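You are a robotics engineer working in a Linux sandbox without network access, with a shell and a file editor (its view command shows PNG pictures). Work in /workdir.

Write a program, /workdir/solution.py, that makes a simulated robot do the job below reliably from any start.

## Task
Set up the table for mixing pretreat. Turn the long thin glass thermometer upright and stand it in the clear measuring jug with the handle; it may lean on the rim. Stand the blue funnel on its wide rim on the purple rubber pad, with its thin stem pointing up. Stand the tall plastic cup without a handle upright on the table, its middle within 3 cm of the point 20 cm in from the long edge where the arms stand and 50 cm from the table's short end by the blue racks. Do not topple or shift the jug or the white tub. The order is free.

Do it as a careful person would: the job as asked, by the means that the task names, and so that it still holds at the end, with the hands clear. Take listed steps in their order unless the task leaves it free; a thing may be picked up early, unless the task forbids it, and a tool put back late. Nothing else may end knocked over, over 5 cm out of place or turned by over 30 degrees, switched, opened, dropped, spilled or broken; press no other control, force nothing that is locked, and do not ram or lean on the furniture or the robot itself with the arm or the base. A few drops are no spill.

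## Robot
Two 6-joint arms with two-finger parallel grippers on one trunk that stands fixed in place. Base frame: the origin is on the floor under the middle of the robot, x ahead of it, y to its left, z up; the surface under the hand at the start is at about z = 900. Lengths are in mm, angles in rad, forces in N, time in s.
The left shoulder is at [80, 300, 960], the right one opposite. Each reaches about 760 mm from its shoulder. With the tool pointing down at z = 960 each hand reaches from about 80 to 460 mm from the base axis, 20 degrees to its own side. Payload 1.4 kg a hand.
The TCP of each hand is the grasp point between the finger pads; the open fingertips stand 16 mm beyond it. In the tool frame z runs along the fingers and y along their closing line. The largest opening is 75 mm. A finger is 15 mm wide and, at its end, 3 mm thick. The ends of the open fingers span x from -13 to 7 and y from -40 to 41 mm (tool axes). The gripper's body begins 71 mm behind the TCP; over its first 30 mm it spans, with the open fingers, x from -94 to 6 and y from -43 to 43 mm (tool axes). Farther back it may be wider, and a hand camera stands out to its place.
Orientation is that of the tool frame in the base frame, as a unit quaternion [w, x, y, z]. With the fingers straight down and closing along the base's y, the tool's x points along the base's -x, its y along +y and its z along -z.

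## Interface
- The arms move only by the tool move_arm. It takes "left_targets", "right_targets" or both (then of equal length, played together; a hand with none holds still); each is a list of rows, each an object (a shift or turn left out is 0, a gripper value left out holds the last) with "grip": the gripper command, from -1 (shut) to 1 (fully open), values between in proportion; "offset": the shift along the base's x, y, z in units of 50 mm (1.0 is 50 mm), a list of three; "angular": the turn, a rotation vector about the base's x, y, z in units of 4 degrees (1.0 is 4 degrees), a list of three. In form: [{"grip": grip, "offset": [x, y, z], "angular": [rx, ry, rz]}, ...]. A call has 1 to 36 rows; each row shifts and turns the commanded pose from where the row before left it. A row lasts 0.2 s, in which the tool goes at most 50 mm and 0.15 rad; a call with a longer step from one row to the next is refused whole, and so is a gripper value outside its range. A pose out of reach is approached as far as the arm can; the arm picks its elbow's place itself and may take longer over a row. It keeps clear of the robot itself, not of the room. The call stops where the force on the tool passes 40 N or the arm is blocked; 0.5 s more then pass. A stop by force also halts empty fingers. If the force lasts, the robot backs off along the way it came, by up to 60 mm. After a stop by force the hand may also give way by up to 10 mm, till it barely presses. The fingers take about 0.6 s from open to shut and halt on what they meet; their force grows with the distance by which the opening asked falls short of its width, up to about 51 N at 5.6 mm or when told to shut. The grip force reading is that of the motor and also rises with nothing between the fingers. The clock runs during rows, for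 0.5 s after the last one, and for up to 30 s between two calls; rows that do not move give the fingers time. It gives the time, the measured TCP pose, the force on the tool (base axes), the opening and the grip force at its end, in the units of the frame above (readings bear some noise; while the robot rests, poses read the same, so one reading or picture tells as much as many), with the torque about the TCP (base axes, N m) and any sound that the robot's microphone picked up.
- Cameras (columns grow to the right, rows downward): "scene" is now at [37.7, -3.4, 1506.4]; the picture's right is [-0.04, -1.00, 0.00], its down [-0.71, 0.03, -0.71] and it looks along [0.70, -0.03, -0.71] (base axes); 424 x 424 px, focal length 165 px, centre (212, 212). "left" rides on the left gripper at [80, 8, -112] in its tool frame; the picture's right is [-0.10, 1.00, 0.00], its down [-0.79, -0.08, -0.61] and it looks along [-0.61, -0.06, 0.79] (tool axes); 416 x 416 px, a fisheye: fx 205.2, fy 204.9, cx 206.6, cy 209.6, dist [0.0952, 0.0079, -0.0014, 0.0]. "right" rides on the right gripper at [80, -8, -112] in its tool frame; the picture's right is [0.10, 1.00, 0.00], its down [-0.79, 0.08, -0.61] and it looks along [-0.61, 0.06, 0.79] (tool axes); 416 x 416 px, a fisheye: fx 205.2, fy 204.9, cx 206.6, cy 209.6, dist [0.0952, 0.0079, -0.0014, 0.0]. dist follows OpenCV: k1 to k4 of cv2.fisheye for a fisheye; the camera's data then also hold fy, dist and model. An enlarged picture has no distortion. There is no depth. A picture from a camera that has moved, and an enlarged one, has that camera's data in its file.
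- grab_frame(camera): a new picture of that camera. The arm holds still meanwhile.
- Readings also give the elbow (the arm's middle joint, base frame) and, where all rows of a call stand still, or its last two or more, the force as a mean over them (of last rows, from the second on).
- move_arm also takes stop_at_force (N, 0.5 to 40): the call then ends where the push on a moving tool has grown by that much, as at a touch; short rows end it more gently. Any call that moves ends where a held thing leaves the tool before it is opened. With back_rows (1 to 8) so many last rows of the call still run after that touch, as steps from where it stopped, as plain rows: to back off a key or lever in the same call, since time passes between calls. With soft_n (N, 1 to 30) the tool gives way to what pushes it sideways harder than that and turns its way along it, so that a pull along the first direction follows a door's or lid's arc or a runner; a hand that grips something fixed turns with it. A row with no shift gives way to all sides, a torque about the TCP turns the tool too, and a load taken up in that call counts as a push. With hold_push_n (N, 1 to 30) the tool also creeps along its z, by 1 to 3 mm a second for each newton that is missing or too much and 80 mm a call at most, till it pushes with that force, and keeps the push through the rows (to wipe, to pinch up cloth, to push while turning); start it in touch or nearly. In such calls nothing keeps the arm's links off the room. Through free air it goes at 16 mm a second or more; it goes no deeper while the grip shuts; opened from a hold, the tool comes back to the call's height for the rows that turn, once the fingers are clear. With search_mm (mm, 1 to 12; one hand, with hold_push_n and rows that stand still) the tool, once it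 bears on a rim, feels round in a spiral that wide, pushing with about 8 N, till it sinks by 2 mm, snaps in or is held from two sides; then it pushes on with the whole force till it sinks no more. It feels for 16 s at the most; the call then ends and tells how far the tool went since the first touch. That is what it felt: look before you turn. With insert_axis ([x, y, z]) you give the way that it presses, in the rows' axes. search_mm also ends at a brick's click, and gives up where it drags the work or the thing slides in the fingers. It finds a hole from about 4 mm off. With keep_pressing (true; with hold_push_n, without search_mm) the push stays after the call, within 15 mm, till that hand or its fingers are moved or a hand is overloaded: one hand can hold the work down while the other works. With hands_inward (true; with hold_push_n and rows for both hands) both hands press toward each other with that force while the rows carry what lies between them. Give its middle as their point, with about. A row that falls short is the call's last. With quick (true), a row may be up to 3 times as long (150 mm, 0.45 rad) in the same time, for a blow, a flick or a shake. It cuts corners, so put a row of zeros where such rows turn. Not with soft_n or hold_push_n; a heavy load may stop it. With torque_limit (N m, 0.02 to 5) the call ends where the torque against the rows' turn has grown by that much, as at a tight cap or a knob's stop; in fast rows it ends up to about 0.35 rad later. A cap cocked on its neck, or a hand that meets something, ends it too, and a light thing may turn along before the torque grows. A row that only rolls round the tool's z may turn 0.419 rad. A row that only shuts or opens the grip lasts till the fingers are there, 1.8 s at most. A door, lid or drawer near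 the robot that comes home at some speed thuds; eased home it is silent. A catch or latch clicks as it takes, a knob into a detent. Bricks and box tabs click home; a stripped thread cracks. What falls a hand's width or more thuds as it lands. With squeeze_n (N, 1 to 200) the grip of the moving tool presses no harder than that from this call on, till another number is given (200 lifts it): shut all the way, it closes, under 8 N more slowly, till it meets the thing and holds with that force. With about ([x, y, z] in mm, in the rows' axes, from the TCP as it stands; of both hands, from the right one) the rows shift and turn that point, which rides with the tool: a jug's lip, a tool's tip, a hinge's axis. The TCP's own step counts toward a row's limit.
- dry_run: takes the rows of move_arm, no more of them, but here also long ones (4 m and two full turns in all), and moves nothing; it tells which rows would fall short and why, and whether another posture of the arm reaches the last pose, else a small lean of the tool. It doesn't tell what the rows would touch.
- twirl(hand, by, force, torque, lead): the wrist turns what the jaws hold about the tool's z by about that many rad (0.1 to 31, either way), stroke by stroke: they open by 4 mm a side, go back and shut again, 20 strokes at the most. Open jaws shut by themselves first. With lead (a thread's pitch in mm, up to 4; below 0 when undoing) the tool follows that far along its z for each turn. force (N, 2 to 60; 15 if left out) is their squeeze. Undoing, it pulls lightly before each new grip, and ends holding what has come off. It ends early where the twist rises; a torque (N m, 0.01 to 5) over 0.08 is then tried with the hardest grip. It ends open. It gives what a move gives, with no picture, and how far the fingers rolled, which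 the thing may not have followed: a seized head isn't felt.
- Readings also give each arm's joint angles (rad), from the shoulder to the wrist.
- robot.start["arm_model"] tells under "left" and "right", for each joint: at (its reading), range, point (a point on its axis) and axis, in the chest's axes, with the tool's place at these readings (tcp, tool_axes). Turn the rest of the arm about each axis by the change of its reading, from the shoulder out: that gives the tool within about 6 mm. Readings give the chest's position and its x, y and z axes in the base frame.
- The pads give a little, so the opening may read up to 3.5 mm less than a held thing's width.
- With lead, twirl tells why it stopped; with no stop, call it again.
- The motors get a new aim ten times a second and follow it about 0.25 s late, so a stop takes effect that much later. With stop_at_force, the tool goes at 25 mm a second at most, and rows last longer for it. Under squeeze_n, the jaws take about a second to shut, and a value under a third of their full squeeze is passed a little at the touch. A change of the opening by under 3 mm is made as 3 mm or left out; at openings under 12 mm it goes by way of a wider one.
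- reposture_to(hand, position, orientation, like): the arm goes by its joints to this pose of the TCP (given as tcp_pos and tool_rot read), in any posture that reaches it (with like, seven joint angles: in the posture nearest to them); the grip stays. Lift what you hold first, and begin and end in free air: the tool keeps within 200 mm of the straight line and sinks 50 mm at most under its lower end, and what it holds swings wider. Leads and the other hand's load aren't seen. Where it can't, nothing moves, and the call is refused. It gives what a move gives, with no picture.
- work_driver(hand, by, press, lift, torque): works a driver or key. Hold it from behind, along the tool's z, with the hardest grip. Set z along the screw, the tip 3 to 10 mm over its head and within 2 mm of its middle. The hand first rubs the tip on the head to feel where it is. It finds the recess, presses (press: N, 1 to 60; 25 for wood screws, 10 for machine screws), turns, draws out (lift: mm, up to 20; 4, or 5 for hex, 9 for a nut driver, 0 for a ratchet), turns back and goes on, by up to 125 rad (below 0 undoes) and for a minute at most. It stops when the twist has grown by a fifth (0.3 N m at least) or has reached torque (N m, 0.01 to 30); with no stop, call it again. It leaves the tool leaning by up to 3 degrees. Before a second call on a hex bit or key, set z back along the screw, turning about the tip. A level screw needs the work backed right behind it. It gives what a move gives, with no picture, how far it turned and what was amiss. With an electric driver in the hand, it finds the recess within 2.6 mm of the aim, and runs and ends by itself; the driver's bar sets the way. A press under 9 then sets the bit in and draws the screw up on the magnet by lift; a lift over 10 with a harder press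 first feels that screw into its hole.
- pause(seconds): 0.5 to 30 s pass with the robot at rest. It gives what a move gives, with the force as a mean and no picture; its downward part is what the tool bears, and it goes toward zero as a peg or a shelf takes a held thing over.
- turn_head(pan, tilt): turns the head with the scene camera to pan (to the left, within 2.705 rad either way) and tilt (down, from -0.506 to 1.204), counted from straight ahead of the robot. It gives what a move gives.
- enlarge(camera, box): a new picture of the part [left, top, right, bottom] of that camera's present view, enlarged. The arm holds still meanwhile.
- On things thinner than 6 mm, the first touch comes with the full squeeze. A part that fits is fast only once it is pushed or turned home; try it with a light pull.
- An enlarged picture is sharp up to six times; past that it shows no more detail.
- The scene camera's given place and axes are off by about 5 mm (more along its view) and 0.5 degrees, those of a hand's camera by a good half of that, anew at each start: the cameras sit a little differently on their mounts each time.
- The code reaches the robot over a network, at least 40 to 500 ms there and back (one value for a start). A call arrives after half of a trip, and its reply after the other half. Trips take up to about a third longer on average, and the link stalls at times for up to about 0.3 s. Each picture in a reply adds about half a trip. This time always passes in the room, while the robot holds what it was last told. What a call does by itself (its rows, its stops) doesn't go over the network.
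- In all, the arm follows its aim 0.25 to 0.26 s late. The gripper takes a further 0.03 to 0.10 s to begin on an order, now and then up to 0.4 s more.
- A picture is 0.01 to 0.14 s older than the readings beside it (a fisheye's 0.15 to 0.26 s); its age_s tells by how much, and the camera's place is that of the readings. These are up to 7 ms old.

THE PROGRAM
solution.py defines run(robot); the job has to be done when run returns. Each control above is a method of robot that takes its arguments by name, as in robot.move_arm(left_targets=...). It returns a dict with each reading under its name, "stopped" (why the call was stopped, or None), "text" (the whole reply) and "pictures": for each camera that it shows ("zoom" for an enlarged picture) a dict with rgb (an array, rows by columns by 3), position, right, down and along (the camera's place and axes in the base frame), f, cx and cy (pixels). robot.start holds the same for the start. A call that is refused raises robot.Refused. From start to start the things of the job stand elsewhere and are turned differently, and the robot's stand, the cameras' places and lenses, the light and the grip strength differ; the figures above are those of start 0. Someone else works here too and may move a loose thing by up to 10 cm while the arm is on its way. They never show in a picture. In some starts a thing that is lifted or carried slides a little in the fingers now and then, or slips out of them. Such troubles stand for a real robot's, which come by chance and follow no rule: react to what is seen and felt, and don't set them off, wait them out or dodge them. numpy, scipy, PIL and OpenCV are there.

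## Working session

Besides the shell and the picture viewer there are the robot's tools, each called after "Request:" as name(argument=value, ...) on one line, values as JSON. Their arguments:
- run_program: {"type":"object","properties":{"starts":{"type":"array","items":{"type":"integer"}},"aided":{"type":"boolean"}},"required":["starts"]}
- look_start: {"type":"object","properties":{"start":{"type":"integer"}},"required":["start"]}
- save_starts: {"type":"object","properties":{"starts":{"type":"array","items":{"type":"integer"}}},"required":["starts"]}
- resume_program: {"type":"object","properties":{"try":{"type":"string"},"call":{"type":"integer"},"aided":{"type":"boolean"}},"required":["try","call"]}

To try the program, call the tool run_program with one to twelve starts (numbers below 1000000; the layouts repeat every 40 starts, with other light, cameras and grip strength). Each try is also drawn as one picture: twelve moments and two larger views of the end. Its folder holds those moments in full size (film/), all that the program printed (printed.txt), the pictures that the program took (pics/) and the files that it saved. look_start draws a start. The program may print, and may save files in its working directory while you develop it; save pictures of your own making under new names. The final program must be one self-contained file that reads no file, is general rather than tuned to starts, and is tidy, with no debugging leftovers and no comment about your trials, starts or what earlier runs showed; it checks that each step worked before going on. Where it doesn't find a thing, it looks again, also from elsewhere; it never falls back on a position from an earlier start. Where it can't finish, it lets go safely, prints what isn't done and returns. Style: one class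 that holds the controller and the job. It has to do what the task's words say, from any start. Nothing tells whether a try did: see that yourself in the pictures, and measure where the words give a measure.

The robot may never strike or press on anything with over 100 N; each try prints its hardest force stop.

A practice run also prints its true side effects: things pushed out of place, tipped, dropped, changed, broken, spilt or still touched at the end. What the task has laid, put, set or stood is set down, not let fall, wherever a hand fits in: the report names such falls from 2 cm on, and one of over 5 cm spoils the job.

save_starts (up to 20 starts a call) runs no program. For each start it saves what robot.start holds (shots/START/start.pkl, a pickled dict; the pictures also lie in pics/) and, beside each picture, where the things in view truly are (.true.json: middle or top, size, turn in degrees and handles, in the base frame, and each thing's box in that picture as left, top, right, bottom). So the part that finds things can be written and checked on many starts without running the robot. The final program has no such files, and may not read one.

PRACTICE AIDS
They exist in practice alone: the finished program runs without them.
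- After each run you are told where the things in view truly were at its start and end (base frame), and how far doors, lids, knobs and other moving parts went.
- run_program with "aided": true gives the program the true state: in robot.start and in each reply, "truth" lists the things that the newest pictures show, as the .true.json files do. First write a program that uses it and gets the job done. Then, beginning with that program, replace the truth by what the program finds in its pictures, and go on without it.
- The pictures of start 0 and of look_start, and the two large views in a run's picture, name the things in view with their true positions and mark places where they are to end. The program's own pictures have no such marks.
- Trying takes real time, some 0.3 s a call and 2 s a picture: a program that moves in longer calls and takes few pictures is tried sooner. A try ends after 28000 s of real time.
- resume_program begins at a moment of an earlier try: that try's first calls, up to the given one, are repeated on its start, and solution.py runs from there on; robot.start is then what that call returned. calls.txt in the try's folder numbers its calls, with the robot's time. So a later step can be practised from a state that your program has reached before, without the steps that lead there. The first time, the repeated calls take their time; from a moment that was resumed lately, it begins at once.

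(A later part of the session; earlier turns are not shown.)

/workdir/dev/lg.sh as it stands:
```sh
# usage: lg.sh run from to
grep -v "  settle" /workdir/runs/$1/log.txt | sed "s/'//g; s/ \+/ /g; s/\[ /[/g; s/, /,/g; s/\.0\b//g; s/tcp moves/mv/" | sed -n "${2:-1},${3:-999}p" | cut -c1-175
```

```bash
cd /workdir && cat src/f_move.py src/g_look.py
```

```text
    # ------------------------------------------------------------------ moving

    def read_pose(self, hand):
        w, x, y, z = self.reading[hand + '_tool_rot']
        pose = self.shift(self.reading[hand + '_tcp_pos'])
        pose[:3, :3] = Rotation.from_quat([x, y, z, w]).as_matrix()
        return pose

    def read_joints(self, hand):
        a, mirror = self.reading[hand + '_joint angles'], -SIDE[hand]
        return np.array([mirror * a[0], a[1], a[3], a[4], mirror * (a[5] - np.pi / 2), mirror * a[6]])

    def true_joints(self, hand):
        return self.read_joints(hand) + self.play[hand]

    def true_pose(self, hand):
        return self.tool_pose(hand, self.true_joints(hand))

    @staticmethod
    def steps(poses):
        """The shifts and the turns (rotation vectors) from each pose to the next."""
        turns = Rotation.from_matrix(poses[1:, :3, :3] @ np.swapaxes(poses[:-1, :3, :3], 1, 2))
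        return np.diff(poses[:, :3, 3], axis=0), turns.as_rotvec()

    def between(self, a, b, share):
        """The pose that lies this share of the way from a to b."""
        (offset,), (twist,) = self.steps(np.array([a, b]))
        pose = self.shift(a[:3, 3] + share * offset)
        pose[:3, :3] = Rotation.from_rotvec(share * twist).as_matrix() @ a[:3, :3]
        return pose

    def send(self, hand, rows, **options):
        self.reading = self.robot.move_arm(**{hand + '_targets': rows}, **options)
        if self.reading['stopped'] or 'out of reach' in self.reading['text']:
            self.aim[hand] = self.read_pose(hand)
            raise self.Trouble(f"the {hand} arm stopped: {self.reading['stopped'] or 'out of reach'}")

    def command(self, hand, poses, pace):
        """Leads the commanded pose through these poses, with a soft start and end, at that share of the top speed."""
        poses = np.array([self.aim[hand], *poses])
        offsets, twists = self.steps(poses)
        lengths = np.maximum(np.linalg.norm(offsets, axis=1) / 50, np.linalg.norm(twists, axis=1) / 0.15) + 1e-9
        marks = np.append(0, lengths.cumsum())
        count = int(1.35 * marks[-1] / pace) + 1
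        times = np.linspace(0, 1, count + 1)
        at = np.interp(marks[-1] * (times - 0.33 * np.sin(2 * np.pi * times) / (2 * np.pi)), marks, np.arange(len(poses)))
        legs = np.minimum(at.astype(int), len(poses) - 2)
        stops = np.array([self.between(poses[k], poses[k + 1], t - k) for k, t in zip(legs, at)])
        rows = [{'offset': (offset / 50).tolist(), 'angular': (np.degrees(twist) / 4).tolist()}
                for offset, twist in zip(*self.steps(stops))]
        self.aim[hand] = poses[-1]
        for first in range(0, count, 36):
            self.send(hand, rows[first:first + 36])

    def follow(self, hand, path, pace):
        """Moves along a path of true joint angles, leading the joints by a part of what friction holds them back."""
        if path is None:
            raise self.Trouble(f'no clear way for the {hand} arm')
        lead, aims = np.zeros(6), []
        for before, q in zip(path, path[1:]):
            lead = np.clip(lead + q - before, -0.6 * JOINT_FRICTION, 0.6 * JOINT_FRICTION)
            aims.append(np.clip(q - self.play[hand] + lead, JOINT_LOW - 0.02, JOINT_HIGH + 0.02))
        self.command(hand, self.tool_pose(hand, np.array(aims)), pace)

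    def reachable(self, hand, pose):
        return not np.isnan(self.joints_for(hand, pose)[0])

    def slide(self, hand, pose, pace=0.25):
        """Moves the tool straight to a true pose nearby."""
        if not self.reachable(hand, pose):
            raise self.Trouble(f'a pose is beyond the {hand} arm')
        start = self.true_pose(hand)
        path = self.joints_for(hand, np.array([self.between(start, pose, share) for share in np.linspace(0.1, 1, 10)]))
        self.follow(hand, np.vstack([self.true_joints(hand), path[~np.isnan(path[:, 0])]]), pace)

    def settle(self, hand, pose, tolerance=2.0, tries=4):
        """Moves to a true pose nearby, and nudges each joint that friction leaves short of it."""
        self.slide(hand, pose)
        wanted = self.joints_for(hand, pose)
        for _ in range(tries):
            if np.linalg.norm((self.true_pose(hand) - pose)[:3, 3]) < tolerance:
                break
            short = wanted - self.true_joints(hand)
            short -= FLEX * short[2] * np.clip(2.5 - 2.5 * wanted[2], 0, 1)
            aim = np.nan_to_num(self.joints_for(hand, self.aim[hand]) - self.read_joints(hand))
            way = np.sign(short) * (np.abs(short) > 0.0012)
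            lead = np.where(way != 0, short + way * np.maximum(aim * way, 0.6 * JOINT_FRICTION), aim)
            aims = np.clip(self.read_joints(hand) + lead, JOINT_LOW - 0.02, JOINT_HIGH + 0.02)
            self.command(hand, [self.tool_pose(hand, aims)], 0.25)

    def open_to(self, hand, opening):
        self.send(hand, [{'grip': 2 * opening / MAX_OPENING - 1}, {}], squeeze_n=200)

    def shut(self, hand, force):
        self.send(hand, [{'grip': -1}] + [{}] * 6, squeeze_n=force)

    def width(self, hand):
        return self.reading[hand + '_width']

    def fix_aim(self, hand):
        """Commands the pose that the hand is at outright, so that the commanded pose is known again."""
        pose = self.tool_pose(hand, self.read_joints(hand))
        x, y, z, w = Rotation.from_matrix(pose[:3, :3]).as_quat()
        self.reading = self.robot.reposture_to(hand=hand, position=pose[:3, 3].tolist(), orientation=[w, x, y, z])
        self.aim[hand] = pose

    def wake(self):
        """Folds both arms back from the table and swings them out of the scene camera's view."""
        for hand in SIDE:
            self.open_to(hand, 20)
            pose = self.read_pose(hand)
            if pose[2, 3] < 1000:
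                self.command(hand, [self.drawn_back(hand, pose, 10, 45)], 0.6)
            start = self.read_joints(hand)
            shapes = [np.array([start[0], *shape, 0, 0]) for shape in (*FOLDED, HOME[1:4])]
            self.follow(hand, self.through([start, *shapes, self.home(hand)], 0.04), 0.9)
            self.fix_aim(hand)

    # ------------------------------------------------------------------ looking

    def enlarged(self, middle, size):
        """A square of the scene camera's picture, enlarged."""
        width = self.lens['hidden'].shape[0]
        size = int(np.clip(size, 72, width))
        left, top = (int(np.clip(m - size / 2, 0, width - size)) for m in middle)
        return self.as_view(self.robot.enlarge(camera='scene', box=[left, top, left + size, top + size])['pictures']['zoom'])

    def close_up(self, points):
        """The scene camera's view of these points."""
        pixels = self.project(self.displaced(self.lens, self.head_error), points)
        return self.displaced(self.enlarged((pixels.min(0) + pixels.max(0)) / 2, np.ptp(pixels, axis=0).max() + 16), self.head_error)

    def overview(self, rows):
        """The scene camera's view of the whole work area, put together from that many rows of enlargements."""
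        focal, centre = self.lens['focal'][0], self.lens['centre']
        size, span = 0.87 * focal / rows ** 0.8, min(2.4 * focal, 2 * centre[0])
        columns = sorted(np.linspace(-1, 1, int(span / size + 1.15)) * (span - size) / 2, key=abs)
        return self.stitch([self.enlarged(centre + [u, v], size)
                            for v in np.linspace(-1, 1, rows) * (0.87 * focal - size) / 2 for u in columns])

    def hand_view(self, hand):
        """The hand camera's view, placed by the readings, with the gripper marked as hidden."""
        view = self.as_view(self.robot.grab_frame(camera=hand)['pictures'][hand])
        half = self.width(hand) / 2
        tip = [(7, 0, 16), (-6, 0, 16), (7, 3, 16), (7, 0, -8), (7, 6, -8), (-20, 0, -8), (-20, 6, -8)]
        root = tip[3:] + [(7, 2, -70), (7, 25, -45), (7, 25, -75), (-94, 2, -62), (-94, 25, -62)]
        parts = [(np.array(part) + [0, half, 0]) * [1, side, 1] for part in (tip, root) for side in (1, -1)]
        parts.append(np.array([(x, y, z) for x, z in ((8, -58), (-20, -160), (40, -160)) for y in np.linspace(-62, 62, 5)]))
        return self.masked(view, *(self.apply(self.read_pose(hand), part) for part in parts))

    def strayed(self, hand, modes):
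        """The play of the joints, changed by so much in each of its modes."""
        return self.play[hand] + modes @ PLAY_MODES

    def as_read(self, hand, modes):
        """What takes true points to where the readings would put them, if the play is changed that way."""
        q = self.read_joints(hand)
        return self.tool_pose(hand, q) @ np.linalg.inv(self.tool_pose(hand, q + self.strayed(hand, modes)))

    def moved(self, pose, points, tangents):
        return self.apply(pose, points), tangents @ np.swapaxes(pose[..., :3, :3], -1, -2)

    def best_fit(self, view, outlines, starts, model, spread, prior, width=4.0):
        """Fits a model from those few of many starts whose outlines the picture supports best, seeking edges that far."""
        def oddness(x):
            return 0.004 * np.sum(((x - prior) / spread) ** 2, -1)

        merits, fits = self.support(view, *outlines, 0.9 + width / 4.5) - oddness(starts), []
        for _ in range(int(width) - 1):
            start = starts[merits.argmax()]
            merits[np.abs((starts - start) / spread).max(1) < 0.6] = -1
            fits.append(self.fit_edges(model, start, spread, [*np.arange(width, 1.5, -1), 1.5, 1.2, 1.2], prior))
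        return max(fits, key=lambda fit: fit[1][0] + 0.1 * sum(fit[1][1:]) - oddness(fit[0]))

    @staticmethod
    def guesses(prior, spread, count):
        """Parameter sets that are strewn round the prior."""
        return prior + spread * np.random.default_rng(0).normal(size=(count, len(prior)))

    def sight_upright(self, hand, name, doubt):
        """From the hand camera's view of the cup or funnel: the play of the joints and the thing's foot, or None."""
        view, foot = self.hand_view(hand), self.scene[name]
        edges = [(points[::2], tangents[::2]) for points, tangents in self.table_edges(self.corner, self.inward)[1:]]

        def outline(x):
            eye = self.apply(np.linalg.inv(self.as_read(hand, x[:6])), view['eye'][None])[0]
            return self.outline(name, foot, eye - np.append(x[6:], 0), 3)

        def parts(x, held):
            back = self.as_read(hand, x[..., :6])
            return [self.moved(back @ self.shift(x[..., 6:] @ np.eye(2, 3)), *outline(held))] + [self.moved(back, *edge) for edge in edges]

        prior, spread = np.zeros(8), np.append([doubt] * 6, [5 * doubt + 1.5] * 2)
        starts = self.guesses(prior, spread, int(5000 * doubt))
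        outlines = [np.concatenate(column, 1) for column in zip(*parts(starts, prior))]
        x, merits = self.best_fit(view, outlines, starts, lambda x, held: [(view, *part) for part in parts(x, held)],
                                  spread, prior, 3 + 5 * doubt)
        return (self.strayed(hand, x[:6]), foot + np.append(x[6:], 0)) if merits[0] > SIGHT_MERIT[name] else None

    def sight_rod(self, hand, doubt):
        """From the hand camera's view of bulb, collar and shaft: the play of the joints and the thermometer's place, or None."""
        view, (end, way) = self.hand_view(hand), self.scene['rod']
        axis, tangents = (np.vstack([part, part]) for part in self.segment(end + 25 * way, end + 270 * way, 5))
        across = np.outer(np.repeat([1, -1], len(axis) // 2), self.unit(np.cross(way, view['eye'] - end)))

        def placed(x):
            return self.as_read(hand, x[..., :6]) @ self.shift(x[..., 6:8] @ np.eye(2, 3))

        def shaft(u):
            x = by_marks + u @ leeway
            return self.moved(placed(x), axis + (SHAFT_RADIUS + x[..., 8, None, None]) * across, tangents)

        by_marks, leeway, seen = self.fit_marks(view, lambda x: self.apply(placed(x), end + np.outer([BULB_AT, COLLAR_AT], way)),
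                                                np.append([doubt] * 6, [4, 4, 0.7]), 30)
        prior, spread = np.zeros(9), np.ones(9)
        starts = self.guesses(prior, spread, 4000)
        u, (merit,) = self.best_fit(view, shaft(starts), starts, lambda u, _: [(view, *shaft(u))], spread, prior)
        x = by_marks + u @ leeway * (merit > SIGHT_MERIT['rod'])
        return (self.strayed(hand, x[:6]), (end + np.append(x[6:8], 0), way)) if seen or merit > SIGHT_MERIT['rod'] else None

    def sight_held(self, hand, name, grip):
        """The grip in which the hand camera sees the cup or funnel, or None if it doesn't see it in the hand."""
        view, tool = self.hand_view(hand), self.read_pose(hand)

        def frame(x):
            swing = self.shift(x[..., :3]) @ self.turn(1, x[..., 3]) @ self.turn(0, x[..., 4])
            return tool @ np.linalg.inv(grip) @ self.shift(grip[:3, 3]) @ swing @ self.shift(-grip[:3, 3])

        def outline(x):
            return self.outline(name, np.zeros(3), self.apply(np.linalg.inv(frame(x)), view['eye'][None])[0], 3)

        def model(x, held):
            return [(view, *self.moved(frame(x), *outline(held)))]

        fits = []
        for swing in (0.03, 0.3):
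            starts = np.array(list(itertools.product((-8, -4, 0, 4, 8), (-3, 0, 3), np.arange(-24, 7, 3), swing * np.linspace(-2.5, 2.5, 11),
                                                     (-0.06, 0, 0.06))), float)
            fits.append(self.best_fit(view, self.moved(frame(starts), *outline(np.zeros(5))), starts, model,
                                      np.array([5, 3, 8, swing, 0.05]), np.zeros(5)))
            if fits[0][1][0] > 0.7:
                break
        x, merits = fits[-1] if fits[-1][1][0] > fits[0][1][0] + 0.15 else fits[0]
        seen = np.linalg.inv(frame(x)) @ tool
        tip = self.apply(seen, np.array([[6.5, 0, 16.0]]))[0]
        return seen if merits[0] > SIGHT_MERIT[name] and tip[2] < PROFILE[name][-1][1] + 4 else None

    def without_arm(self, view, hand):
        """The scene camera's view with a hand and its forearm marked as hidden."""
        corners = np.array(list(itertools.product((-0.85, 0.85), repeat=3)))
        elbow, forearm, _, tool = self.links(hand, self.true_joints(hand))
        balls = [centre + radius * corners for centre, radius in zip(self.apply(tool, HAND_BALLS[:, :3]), HAND_BALLS[:, 3])]
        return self.masked(view, np.vstack([link[:3, 3] + ARM_RADIUS * corners for link in (elbow, forearm)]), *balls)

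    def sight_jug(self, hand):
        """Makes sure with the scene camera where the jug stands."""
        ring = self.scene['jug'] + 150 * self.heading(np.arange(8) * np.pi / 4)
        view = self.without_arm(self.close_up(np.vstack([ring, ring + 145 * UP])), hand)
        foot = self.fit_upright(view, 'jug', self.scene['jug'])[0]
        if self.rank_places(view, 'jug', foot[None])[0] < 0.45:
            foot = self.find_vessel(view, 'jug', [], self.scene['jug'])
        if foot is None:
            raise self.Trouble('the jug is not where it was')
        self.scene['jug'] = foot

    def sight_held_rod(self, hand, grip, in_jug):
        """The grip in which the scene camera sees the held thermometer, and how many of its two marks show."""
        tool = self.true_pose(hand)

        def frame(x):
            swing = self.shift(x[:3]) @ self.turn(1, x[3]) @ self.turn(2, x[4])
            return tool @ np.linalg.inv(grip) @ self.shift([grip[0, 3], 0, 0]) @ swing @ self.shift([-grip[0, 3], 0, 0])

        def marks(x):
            return self.apply(frame(x), np.outer([BULB_AT, COLLAR_AT], [1, 0, 0]))

        view = self.close_up(np.vstack([marks(np.zeros(5)) + margin for margin in np.vstack([np.eye(3), -np.eye(3)]) * 45]))
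        if in_jug:
            x, _, seen = self.fit_marks(view, marks, np.array([3, 3, 3, 0.02, 0.02]), 14, 'pale red')
        else:
            x, _, seen = self.fit_marks(view, marks, np.array([7, 5, 5, 0.1, 0.1]), 55)
        return np.linalg.inv(frame(x)) @ tool, len(seen)

    def face_table(self):
        """Aims the head at the table and finds its edges."""
        for tilt, rows in ((0.81, 1), (0.81, 2), (0.73, 2), (0.89, 2)):
            self.reading = self.robot.turn_head(pan=0.0, tilt=tilt)
            self.lens = self.as_view(self.robot.grab_frame(camera='scene')['pictures']['scene'])
            if self.find_table(self.overview(rows)):
                return
        raise self.Trouble('the table does not show')

    def view_from(self, hand, bearing):
        """The hand camera's view from high over the near edge; the table's edges tell the play of the joints."""
        lookout = np.array([bearing, *LOOKOUT, 0, 0])
        self.follow(hand, self.free_path(hand, self.true_joints(hand), lookout, self.obstacles(self.scene), self.width(hand)), 0.9)
        view, edges = self.hand_view(hand), self.table_edges(self.corner, self.inward)

        def parts(x):
            return [self.moved(self.as_read(hand, x), *edge) for edge in edges]

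        prior, spread = np.zeros(6), np.ones(6)
        starts = self.guesses(prior, spread, 6000)
        outlines = [np.concatenate(column, 1) for column in zip(*parts(starts))]
        x, merits = self.best_fit(view, outlines, starts, lambda x, _: [(view, *part) for part in parts(x)], spread, prior, 6)
        if min(merits[0], merits[2]) > 0.4:
            self.play[hand] = self.strayed(hand, x)
        (eye,), axes = self.moved(np.linalg.inv(self.as_read(hand, prior)), view['eye'][None], view['axes'])
        return dict(view, eye=eye, axes=axes)

    def gauge(self, hand):
        """The play of an arm's joints."""
        self.view_from(hand, -0.15 * SIDE[hand])
        self.go_home(hand)
        return self.play[hand]

    def take_stock(self, view):
        """Adds to the scene what it lacks and the view shows."""
        for name in THINGS:
            feet = {other: foot for other, foot in self.scene.items() if other in PROFILE}
            if name in self.scene:
                continue
            if name == 'pad':
                place = self.find_pad(view)
            elif name == 'rod':
                place = self.find_lying_rod(view)
            elif name == 'funnel':
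                place = self.find_funnel(view, self.scene.get('pad'))
            else:
                place = self.find_vessel(self.without(view, feet), name, feet.values())
            if place is not None:
                self.scene[name] = place

    def look_in_jug(self, view=None):
        """Adds the thermometer to a scene that lacks it, if it stands in the jug."""
        if 'jug' in self.scene and 'rod' not in self.scene:
            ring = self.scene['jug'] + 120 * self.heading(np.arange(8) * np.pi / 4)
            place = self.find_standing_rod(view or self.close_up(np.vstack([ring, ring + ROD_LENGTH * UP])), self.scene['jug'])
            if place is not None:
                self.scene['rod'] = self.scene['jug'], place[1]

    def look_over(self, rows):
        """Adds to a scene that lacks something what the scene camera shows; pad, jug and tub may stay hidden once they are known."""
        if len(self.scene) < len(THINGS):
            self.take_stock(self.displaced(self.overview(rows), self.head_error))
            self.scene.update({name: place for name, place in self.last_seen.items() if name not in (*TASKS, *self.scene)})
            self.look_in_jug()

    def survey(self):
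        """Looks at the whole table; for what doesn't show, it looks more closely, then with the hands' cameras, then again."""
        self.last_seen.update(self.scene)
        self.scene = {}
        self.look_over(1)
        self.look_over(2)
        for hand in SIDE:
            if len(self.scene) < len(THINGS):
                for bearing in (0.1, -0.4, -0.9):
                    view = self.view_from(hand, SIDE[hand] * bearing)
                    self.take_stock(view)
                    self.look_in_jug(view)
                self.go_home(hand)
        self.look_over(2)

    def is_done(self, name):
        place = self.scene.get(name)
        if place is None:
            return False
        if name == 'cup':
            return np.linalg.norm(place - self.on_table(SPOT_IN, SPOT_ALONG)) < 21
        if name == 'funnel':
            return 'pad' in self.scene and self.pad_gap(self.scene['pad'], place) < -24
        return self.stands(name, place)
```

```bash
cd /workdir && cat src/h_job.py; cat dev/trace.py
```

```text
    # ------------------------------------------------------------------ the job

    def within_reach(self, transfer, end):
        """Whether the arm, with the play that it has, gets to the transfer's poses at that end ('from' or 'to')."""
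        name, hand = transfer['name'], transfer['hand']
        in_jug = end == 'to' and self.stands(name, transfer['place'])
        return all(self.reachable(hand, pose) for pose in self.key_poses(name, hand, transfer[end], transfer['grip'], in_jug))

    def revise(self, transfer):
        """Chooses the hand's grip anew, now that the play of its joints is known."""
        name, hand, place = transfer['name'], transfer['hand'], transfer['place']
        options = self.transfers(name, self.site(name, self.scene[name], self.scene), self.site(name, place, self.scene), place)
        options = [option for option in options if option['hand'] == hand]
        if not options:
            raise self.Trouble(f'the {hand} hand has no room for a grip')
        transfer.update(options[0])

    def locate(self, name, hand, doubt):
        """Finds a thing with the hand's camera, and by it where the hand truly is; the origin of the thing's frame."""
        sight = self.sight_rod(hand, doubt) if name == 'rod' else self.sight_upright(hand, name, doubt)
        if sight is None:
            raise self.Trouble(f'the {hand} hand does not see the {name} where it was')
        self.play[hand], self.scene[name] = sight
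        return self.scene[name][0] if name == 'rod' else self.scene[name]

    def come_near(self, name, hand, pose, opening):
        """Takes the empty hand to short of a pose, where its camera sees the thing and would clear it even if it was moved."""
        offsets = ((35, 35), (30, 50), (25, 70), (60, 50), (90, 50), (120, 50), (120, 80), (10, 20), (0, 0))
        lookouts = self.joints_for(hand, np.array([self.drawn_back(hand, pose, up, back) for up, back in offsets]))
        self.open_to(hand, opening)
        for margin in (MAY_MOVE, 0):
            cylinders = np.vstack([self.obstacles(self.scene), self.cylinders_of(name, self.scene[name]) + [0, 0, margin, 0]])
            for q in lookouts[self.clearance(hand, lookouts, cylinders, opening) > 0]:
                path = self.free_path(hand, self.true_joints(hand), q, cylinders, opening)
                if path is not None:
                    return self.follow(hand, path, 0.9)
        raise self.Trouble(f'no clear way for the {hand} arm')

    def line_up(self, transfer):
        """Brings the open hand before the thing, guided by its camera; the pose in which to shut it."""
        name, hand, looks = transfer['name'], transfer['hand'], 0
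        for _ in range(7):
            if looks == 0:
                self.come_near(name, hand, self.approach(name, hand, transfer['from'] @ transfer['grip']), OPENING[name])
            transfer['from'][:3, 3] = self.locate(name, hand, 0.2 if looks else 0.7)
            looks += 1
            pose = transfer['from'] @ transfer['grip']
            waiting = self.approach(name, hand, pose)
            if not (self.within_reach(transfer, 'from') and self.within_reach(transfer, 'to')):
                self.revise(transfer)
                looks = 0
            elif looks > 1 and np.linalg.norm((self.true_pose(hand) - waiting)[:3, 3]) < 6:
                return pose
            else:
                self.settle(hand, waiting, 3.0, 2)
        raise self.Trouble(f'the {hand} hand cannot line up with the {name}')

    def touch_down(self, hand, pose):
        """Lowers the tool over a pose till the fingertips, or what they hold, bear lightly on something; whether they do."""
        for depth in (0, 6, 12, 18, 24, 30):
            before = self.true_pose(hand)[2, 3]
            self.slide(hand, self.shift(-depth * UP) @ pose, 0.1)
            height = self.true_pose(hand)[2, 3]
            if height > pose[2, 3] - depth + 5 and before - height < 1.5:
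                return True
        return False

    def straddle_rod(self, transfer, pose):
        """Sets the fingertips on the table on both sides of the thermometer, and notes where along it they are."""
        hand = transfer['hand']
        self.settle(hand, self.shift(14 * UP) @ pose, 2.5, 2)
        if not self.touch_down(hand, pose):
            raise self.Trouble("the fingers don't find the table")
        height = self.true_pose(hand)[2, 3]
        slopes = (self.tool_pose(hand, self.true_joints(hand) + 0.001 * PLAY_MODES)[:, 2, 3] - height) / 0.001
        self.play[hand] = self.strayed(hand, slopes * (pose[2, 3] - height) / (slopes @ slopes))
        transfer['from'][:3, 3] = self.locate('rod', hand, 0.3)
        along, across, _ = (np.linalg.inv(transfer['from']) @ self.true_pose(hand) - transfer['grip'])[:3, 3]
        if abs(across) > OPENING['rod'] / 2 - ROD_RADIUS:
            raise self.Trouble('the thermometer is not between the fingers')
        transfer['seen grip'] = self.shift([along, 0, 0]) @ transfer['grip']

    def pick(self, transfer):
        """Takes the thing and lifts it a little."""
        name, hand = transfer['name'], transfer['hand']
        pose = self.line_up(transfer)
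        transfer['near'] = True
        if name == 'rod':
            self.straddle_rod(transfer, pose)
        else:
            self.settle(hand, pose, 1.5)
            transfer['seen grip'] = np.linalg.inv(transfer['from']) @ self.true_pose(hand)
        self.shut(hand, SQUEEZE[name])
        transfer['held'] = True
        self.settle(hand, self.drawn_back(hand, transfer['from'] @ transfer['grip'], CARRY_LIFT, 12), 5.0, 2)
        self.check_hold(transfer)

    def check_hold(self, transfer):
        """Makes sure that the thing is in the hand, and notes how it sits there."""
        name, hand = transfer['name'], transfer['hand']
        seen = None if name == 'rod' else self.sight_held(hand, name, transfer['seen grip'])
        if self.width(hand) < 3 and (seen is None or name != 'cup'):
            transfer['held'] = False
            raise self.Trouble(f'the {name} is not in the hand')
        if seen is not None:
            transfer['seen grip'] = seen

    def carry(self, transfer):
        """Takes the lifted thing to above its new place."""
        name, hand, place = transfer['name'], transfer['hand'], transfer['place']
        if not self.within_reach(transfer, 'to'):
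            in_jug = self.stands(name, place)
            frames = self.frames_in_jug(place[0]) if in_jug else self.frames_at(name, place)
            (cost,), (transfer['to'],) = self.rate(name, hand, frames, transfer['grip'][None], self.obstacles(self.scene, name), in_jug)
            if not np.isfinite(cost):
                raise self.Trouble(f'the {hand} hand has no room to set it down')
        path = self.carry_path(transfer, self.scene)
        self.follow(hand, path, 0.6)
        transfer['way back'] = path[::-1]
        self.check_hold(transfer)

    def resting_pose(self, transfer, frame):
        """The tool pose that rests the held thing on its place, as upright as the arm can hold it there."""
        name, hand, grip = transfer['name'], transfer['hand'], transfer['seen grip']
        radius = PROFILE[name][0][0] if name in PROFILE else 0.0
        for share in (1.0, 0.7, 0.4, 0.0):
            pose = self.between(frame @ transfer['grip'], frame @ grip, share)
            thing = pose @ np.linalg.inv(grip)
            pose = self.shift(frame[:3, 3] + radius * np.hypot(*thing[:2, 2]) * UP - thing[:3, 3]) @ pose
            q = self.joints_for(hand, self.shift(np.outer([-2, 10], UP)) @ pose)
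            if self.clearance(hand, q, self.obstacles(self.scene, name), OPENING[name]).min() > 0:
                break
        return pose

    def set_down(self, transfer, frame):
        """Lowers the thing onto the table or the pad, and lets go."""
        hand, pose = transfer['hand'], self.resting_pose(transfer, frame)
        self.settle(hand, self.shift(14 * UP) @ pose, 3.0, 1)
        self.touch_down(hand, pose)
        self.let_go(transfer)

    def release(self, transfer, opening):
        """Eases off, so that the arm doesn't spring down on the thing, and opens the hand."""
        hand = transfer['hand']
        self.command(hand, [self.read_pose(hand)], 0.25)
        transfer['held'] = False
        self.open_to(hand, opening)

    def let_go(self, transfer):
        """Opens the hand and draws it off the thing."""
        name, hand = transfer['name'], transfer['hand']
        self.release(transfer, OPENING[name])
        pose = self.true_pose(hand)
        ways = [self.drawn_back(hand, self.approach(name, hand, pose), 0, back) for back in (0, 6, 12, 24)]
        self.settle(hand, next((way for way in ways if self.reachable(hand, way)), ways[0]), 6.0, 2)
        transfer['near'] = False

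    def stand_in_jug(self, transfer):
        """Lowers the thermometer into the jug under the scene camera's eye, and lets it lean on the rim."""
        hand, frame = transfer['hand'], transfer['to'].copy()
        outward = ROD_OFF_MIDDLE * self.unit(frame[:3, 0] * [1, 1, 0])

        def pose_for(height, share):
            frame[:3, 3] = self.scene['jug'] + (5 + height) * UP + share * outward
            pose = frame @ transfer['seen grip']
            if not self.reachable(hand, pose):
                pose = self.true_pose(hand)
                pose = self.shift(frame[:3, 3] - (pose @ np.linalg.inv(transfer['seen grip']))[:3, 3]) @ pose
            return pose

        self.sight_jug(hand)
        for look in range(5):
            transfer['seen grip'], marks = self.sight_held_rod(hand, transfer['seen grip'], False)
            pose = pose_for(OVER_JUG, 0.0)
            error = (self.true_pose(hand) @ np.linalg.inv(transfer['seen grip']) - frame)[:3]
            if marks and np.hypot(*error[:2, 3]) < 7 + 3 * look and np.linalg.norm(error[:, 0]) < 0.05 + 0.02 * look:
                break
            self.settle(hand, pose, 3.0, 2)
        else:
            raise self.Trouble('the thermometer does not come over the middle of the jug')
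        transfer['way back'] = np.vstack([self.true_joints(hand), transfer['way back']])
        self.slide(hand, pose_for(40, 0.4))
        transfer['seen grip'], marks = self.sight_held_rod(hand, transfer['seen grip'], True)
        if self.width(hand) < 3:
            raise self.Trouble('the thermometer has left the hand')
        share = 1.0 if marks == 2 else 0.7
        self.settle(hand, pose_for(20, share), 3.0, 1)
        self.touch_down(hand, pose_for(4, share))
        self.release(transfer, 24)
        transfer['near'] = False
        self.open_to(hand, MAX_OPENING)
        ways = [self.true_pose(hand) @ self.shift([0, 0, -back]) for back in (100, 85, 65, 45)]
        self.slide(hand, next((way for way in ways if self.reachable(hand, way)), ways[0]), 0.4)

    def put_back(self, transfer):
        """Returns a thing that is still in the hand to where it was taken."""
        hand = transfer['hand']
        if 'way back' in transfer:
            self.follow(hand, self.through([self.true_joints(hand), *transfer['way back']], 0.04), 0.6)
        self.set_down(transfer, transfer['from'])

    def go_home(self, hand):
        """Takes the empty hand up and out of the way."""
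        path = self.free_path(hand, self.true_joints(hand), self.home(hand), self.obstacles(self.scene), self.width(hand))
        if path is None:
            q = self.true_joints(hand)
            back = self.joints_for(hand, self.drawn_back(hand, self.true_pose(hand), 50, 50))
            path = self.through([q, q if np.isnan(back[0]) else back, np.append(q[0], HOME[1:]), self.home(hand)], 0.04)
        self.follow(hand, path, 0.9)
        self.fix_aim(hand)

    def recover(self, transfer):
        """After trouble: sets down what is still held, frees the fingers and takes the hand home."""
        name, hand = transfer['name'], transfer['hand']
        if transfer.get('held') and (name == 'cup' or self.width(hand) > 3):
            steps = [lambda: self.put_back(transfer)]
        else:
            steps = []
        steps += [lambda: self.let_go(transfer) if transfer.get('near') else None, lambda: self.go_home(hand)]
        for step in steps:
            try:
                step()
            except (self.Trouble, self.robot.Refused) as trouble:
                print(f'While backing out: {trouble}')

    def make(self, transfer):
        """Takes one thing to its new place; after trouble, that grip is trusted less."""
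        name, hand = transfer['name'], transfer['hand']
        try:
            self.pick(transfer)
            self.carry(transfer)
            if self.stands(name, transfer['place']):
                self.stand_in_jug(transfer)
            else:
                self.set_down(transfer, transfer['to'])
            self.scene[name] = transfer['place']
            self.go_home(hand)
        except (self.Trouble, self.robot.Refused) as trouble:
            print(f'Moving the {name}: {trouble}')
            self.mistrust[name, hand][transfer['number']] += 1.5
            self.recover(transfer)

    def draw_nearer(self, sweep):
        """Sweeps a far thing a little nearer, guided by the hand's camera."""
        name, hand, side = sweep['name'], sweep['hand'], sweep['side']
        try:
            self.come_near(name, hand, sweep['poses'][0], 0)
            for look in range(2):
                self.locate(name, hand, 0.2 if look else 0.7)
                sweep = self.best_sweep(name, hand, (side,))
                if sweep is None:
                    raise self.Trouble(f'the {hand} hand does not get beside it')
                self.settle(hand, sweep['poses'][look], 3.0, 2)
            for pose, pace in zip(sweep['poses'][2:], (0.1, 0.12, 0.3)):
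                self.slide(hand, pose, pace)
            self.go_home(hand)
        except (self.Trouble, self.robot.Refused) as trouble:
            print(f'Drawing the {name} nearer: {trouble}')
            self.recover({'name': name, 'hand': hand})

    def work(self):
        """Makes one step after the other, with a new look at the table after each."""
        transfers, sweeps = dict.fromkeys(TASKS, MAX_TRANSFERS), dict.fromkeys(FAR, MAX_SWEEPS)
        gauged = {hand: self.gauge(hand) for hand in SIDE}
        while True:
            self.play = dict(gauged)
            self.survey()
            names = tuple(name for name in TASKS if transfers[name] and name in self.scene and not self.is_done(name))
            if sweep := self.next_sweep([name for name in names if sweeps.get(name)]):
                sweeps[sweep['name']] -= 1
                self.draw_nearer(sweep)
            elif transfer := self.next_transfer(names):
                transfers[transfer['name']] -= 1
                self.make(transfer)
            else:
                return

    def run(self):
        try:
            self.wake()
            self.face_table()
            self.work()
        except (self.Trouble, self.robot.Refused) as trouble:
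            print(f'Giving up: {trouble}')
        undone = [text for name, text in TASKS.items() if not self.is_done(name)]
        print('Not done: ' + '; '.join(undone) if undone else 'The table is set.')


def run(robot):
    PretreatTable(robot).run()


import pickle, copy, time as _time
_STATES = []
np.set_printoptions(precision=1, suppress=True, linewidth=200)
_LOG = []; _VIEWS = []
def log(*a): _LOG.append(' '.join(str(x) for x in a))
class Spy:
    def __init__(s, r): s._r = r; s.n = 0; s.truth = {}
    def __getattr__(s, k):
        v = getattr(s._r, k)
        if k in ('start', 'Refused'): return v
        def f(**kw):
            s.n += 1; o = v(**kw)
            if o.get('truth'): s.truth.update({t['name']: t for t in o['truth']})
            return o
        return f
NAMES = {'cup': 'plastic cup', 'funnel': 'funnel', 'rod': 'lab thermometer', 'jug': 'measuring jug', 'pad': 'rubber pad'}
_JOINTS = []
class Traced(PretreatTable):
    fits = []
    def command(s, h, poses, pace):
        q0 = s.read_joints(h); super().command(h, poses, pace); p = s.play[h]; s.play[h] = 0 * p; _JOINTS.append((s.robot.n, h, q0, s.joints_for(h, s.aim[h]), s.read_joints(h), s.reading[h + '_contact_force'], s.width(h))); s.play[h] = p
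    def tr(s, n):
        t = s.robot.truth.get(NAMES[n]); return '' if t is None else 'TRUE %s y%s t%s z%s' % (t['centre'], t.get('yaw'), t.get('tilt'), t.get('foot_top_z'))
    def L(s, *a): log('#%d %.0fs' % (s.robot.n, s.reading['clock']), *a)
    def survey(s):
        super().survey(); s.L('SURVEY', {k: (v if isinstance(v, np.ndarray) else np.hstack([v[0], 100 * v[1]])).round().astype(int).tolist() for k, v in s.scene.items()}, [n for n in TASKS if s.is_done(n)])
    def make(s, t):
        g = t['grip']; s.L('MAKE', t['name'], t['hand'], 'cost %.1f tilt %.0f' % (t['cost'], np.degrees(np.arcsin(-g[2, 2]))), g[:3, 3], 'to', np.hstack(t['place'])); super().make(t)
    def draw_nearer(s, t):
        s.L('SWEEP', t['name'], t['hand'], t['side'], 'worth %.0f' % (t['worth'] / 70), 'D %.0f' % np.hypot(*(s.scene[t['name']] - s.mount(t['hand']))[:2])); super().draw_nearer(t)
    def view_from(s, h, b):
        v = super().view_from(h, b); s.L('  gauge', h, np.degrees(s.play[h]), (np.array(s.fit[1]) * 100).round()); return v
    def revise(s, t):
        a = t['number']; super().revise(t); s.L('  REVISE', a, t['number'], 'cost %.1f' % t['cost'])
    def best_fit(s, view, outlines, starts, model, *a):
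        x, m = super().best_fit(view, outlines, starts, model, *a); s.fit = x, m; s.fits.append((x, m))
        _VIEWS.append((s.robot.n, (view['rgb'] - 12).clip(0, 255).astype(np.uint8), view['hidden'], np.vstack([s.project(v, p) for v, p, _ in model(x, x)]))); return x, m
    def fit_marks(s, view, marks, spread, *a):
        x, lee, m = super().fit_marks(view, marks, spread, *a); s.fit = x, m; s.seen = m
        if view['dist'] is None: _VIEWS.append((s.robot.n, (view['rgb'] - 12).clip(0, 255).astype(np.uint8), view['hidden'], s.project(view, np.vstack([marks(x), marks(0 * x)]))))
        return x, lee, m
    def sight_upright(s, h, n, d):
        a = s.true_pose(h); r = super().sight_upright(h, n, d); x, m = s.fit
        s.L('  sight', np.degrees(s.strayed(h, x[:6])), x[6:], (np.array(m) * 100).round(), 'tcp moves', (s.tool_pose(h, s.read_joints(h) + s.strayed(h, x[:6])) - a)[:3, 3], s.tr(n)); return r
    def sight_rod(s, h, d):
        a = s.true_pose(h); r = super().sight_rod(h, d); x, m = s.fit
        p = s.play[h] if r is None else r[0]; s.L('  sight', np.degrees(p), 'NONE' if r is None else (r[1][0] - s.scene['rod'][0])[:2], s.seen, (np.array(m) * 100).round(), 'tcp moves', (s.tool_pose(h, s.read_joints(h) + p) - a)[:3, 3], s.tr('rod')); return r
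    def sight_held(s, h, n, g):
        s.fits = []; r = super().sight_held(h, n, g); f = s.true_pose(h) @ np.linalg.inv(g if r is None else r)
        s.L('  held', *[np.r_[x[:3], np.degrees(x[3:]), 100 * m[0]].round().astype(int) for x, m in s.fits], r is not None, 'foot', f[:3, 3], 'tilt %.0f' % np.degrees(np.arccos(f[2, 2])), 'w', s.width(h), s.tr(n)); return r
    def sight_jug(s, h):
        a = s.scene['jug']; super().sight_jug(h); s.L('  jug at', s.scene['jug'][:2], s.scene['jug'][:2] - a[:2], s.tr('jug'))
    def sight_held_rod(s, h, g, j):
        r = super().sight_held_rod(h, g, j); x, m = s.fit; f = s.true_pose(h) @ np.linalg.inv(r[0])
        s.L('  rod', x[:3], np.degrees(x[3:]), r[1], 'end-jug', f[:3, 3] - s.scene['jug'], 'way', f[:2, 0] * 100, 'mid', f[:3, 3] + 150 * f[:3, 0], s.tr('rod')[:27]); return r
    def settle(s, h, p, *a):
        n = s.robot.n; super().settle(h, p, *a); s.L('    settle', p[:3, 3], 'err', (s.true_pose(h) - p)[:3, 3], 'calls', s.robot.n - n, )
    def touch_down(s, h, p):
        n = s.robot.n; r = super().touch_down(h, p); s.L('    touch', r, p[:3, 3], 'err', (s.true_pose(h) - p)[:3, 3], 'calls', s.robot.n - n); return r
    def shut(s, h, f):
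        super().shut(h, f); s.L('  shut w', s.width(h), s.reading[h + '_gripper_force'])
    def hand_view(s, h):
        v = super().hand_view(h); _STATES.append((s.robot.n, h, dict(v, rgb=v['rgb'].astype(np.float16)), copy.deepcopy({k: getattr(s, k) for k in ('scene', 'play', 'corner', 'inward')}), {k: x for k, x in s.reading.items() if k != 'pictures'})); return v
    def recover(s, t):
        s.L('RECOVER', s.reading['stopped'], [l for l in s.reading['text'].split('\n') if 'reach' in l]); super().recover(t)
def print(*a, _p=print):
    log('PRINT', *a); _p(*a)
def run(robot, job=None):
    try: (job or Traced.run)(Traced(Spy(robot)))
    finally:
        open('log.txt', 'w').write('\n'.join(_LOG) + '\n'); pickle.dump(_VIEWS, open('views.pkl', 'wb')); pickle.dump(_JOINTS, open('joints.pkl', 'wb')); pickle.dump(_STATES, open('states.pkl', 'wb'))
```

```bash
cd /workdir && sh dev/lg.sh 026_start21 | cut -c1-210 | sed -n 1,200p | grep -n -E "MAKE|SURVEY|held|touch|PRINT" | head -40; ls runs/026_start21
```

```text
3:#22 36s SURVEY {pad: [431,295,912,10,99,0],rod: [306,-65,905,94,34,0],funnel: [617,163,900],cup: [693,345,900],jug: [453,-263,900],tub: [782,64,900]} []
4:#22 36s MAKE funnel left cost 0.7 tilt 32 [-1.7 0. 107.1] to [430.9 295.2 912. ]
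8:#35 61s held [2 1 2 -1 0 81] True foot [608.3 166.6 935.5] tilt 2 w 16.1 TRUE [596,181,998] y132 t1 z[934,1062]
9:#37 65s held [-2 0 0 0 0 84] True foot [418.8 295.9 944.6] tilt 1 w 16.1 TRUE [405,303,996] y147 t1 z[933,1060]
10:#41 71s touch True [430.1 293.7 1016.5] err [6.8 -0.5 9.2] calls 2
11:#49 80s SURVEY {pad: [431,296,912,10,99,0],rod: [306,-65,905,94,34,0],funnel: [436,289,912],cup: [693,345,900],jug: [453,-263,900],tub: [782,64,900]} [funnel]
12:#49 80s MAKE rod left cost 2.2 tilt 62 [143.3 0. 12.7] to [364.8 159.8 905. -0. -1. 0. ]
16:#63 102s touch True [432.6 -20.1 917.7] err [1.1 -0.9 -7.2] calls 4
19:#71 121s touch True [364.8 15.2 917.7] err [3.6 -4.7 0.5] calls 3
20:#79 133s SURVEY {pad: [431,296,912,10,99,0],rod: [377,163,905,0,-100,0],funnel: [436,289,912],cup: [693,345,900],jug: [453,-263,900],tub: [782,64,900]} [funnel]
21:#79 133s MAKE cup left cost 0.2 tilt 32 [-1.8 47. 137. ] to [504.8 -60.3 900. ]
26:#97 157s held [3 3 -1 -1 1 57] [3 3 -1 -1 1 57] True foot [679.1 349.2 927.5] tilt 1 w 4.3 TRUE [678,355,997] y141 t1 z[925,1068]
27:#99 162s held [1 0 -1 -4 0 61] [1 0 -3 -7 0 48] True foot [509.6 -54.4 925.9] tilt 4 w 3.8 TRUE [512,-38,990] y102 t4 z[916,1064]
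28:#102 167s touch True [522.5 -19. 1038.6] err [3.9 -1.4 5.3] calls 2
29:#110 178s SURVEY {pad: [431,296,912,10,99,0],rod: [377,163,905,0,-100,0],funnel: [436,289,912],cup: [524,-56,900],jug: [453,-263,900],tub: [782,64,900]} [cup,funnel]
30:#110 178s MAKE rod left cost 3.2 tilt 75 [226.6 0. 12.6] to [452.6 -262.9 900. 0. 0. 1. ]
33:#120 197s touch True [370.4 -64.2 917.6] err [0.7 0.6 -6.4] calls 3
40:#134 221s touch True [400.5 -214.2 1131.8] err [-0.3 0.3 -0.6] calls 2
41:#144 235s SURVEY {pad: [431,296,912,10,99,0],funnel: [436,289,912],cup: [524,-56,900],jug: [453,-263,900],tub: [782,64,900],rod: [453,-263,900,-40,43,81]} [cup,funnel,rod]
42:PRINT The table is set.
calls.txt
film
film.png
joints.pkl
log.txt
pics
printed.txt
solution.py
states.pkl
views.pkl
```

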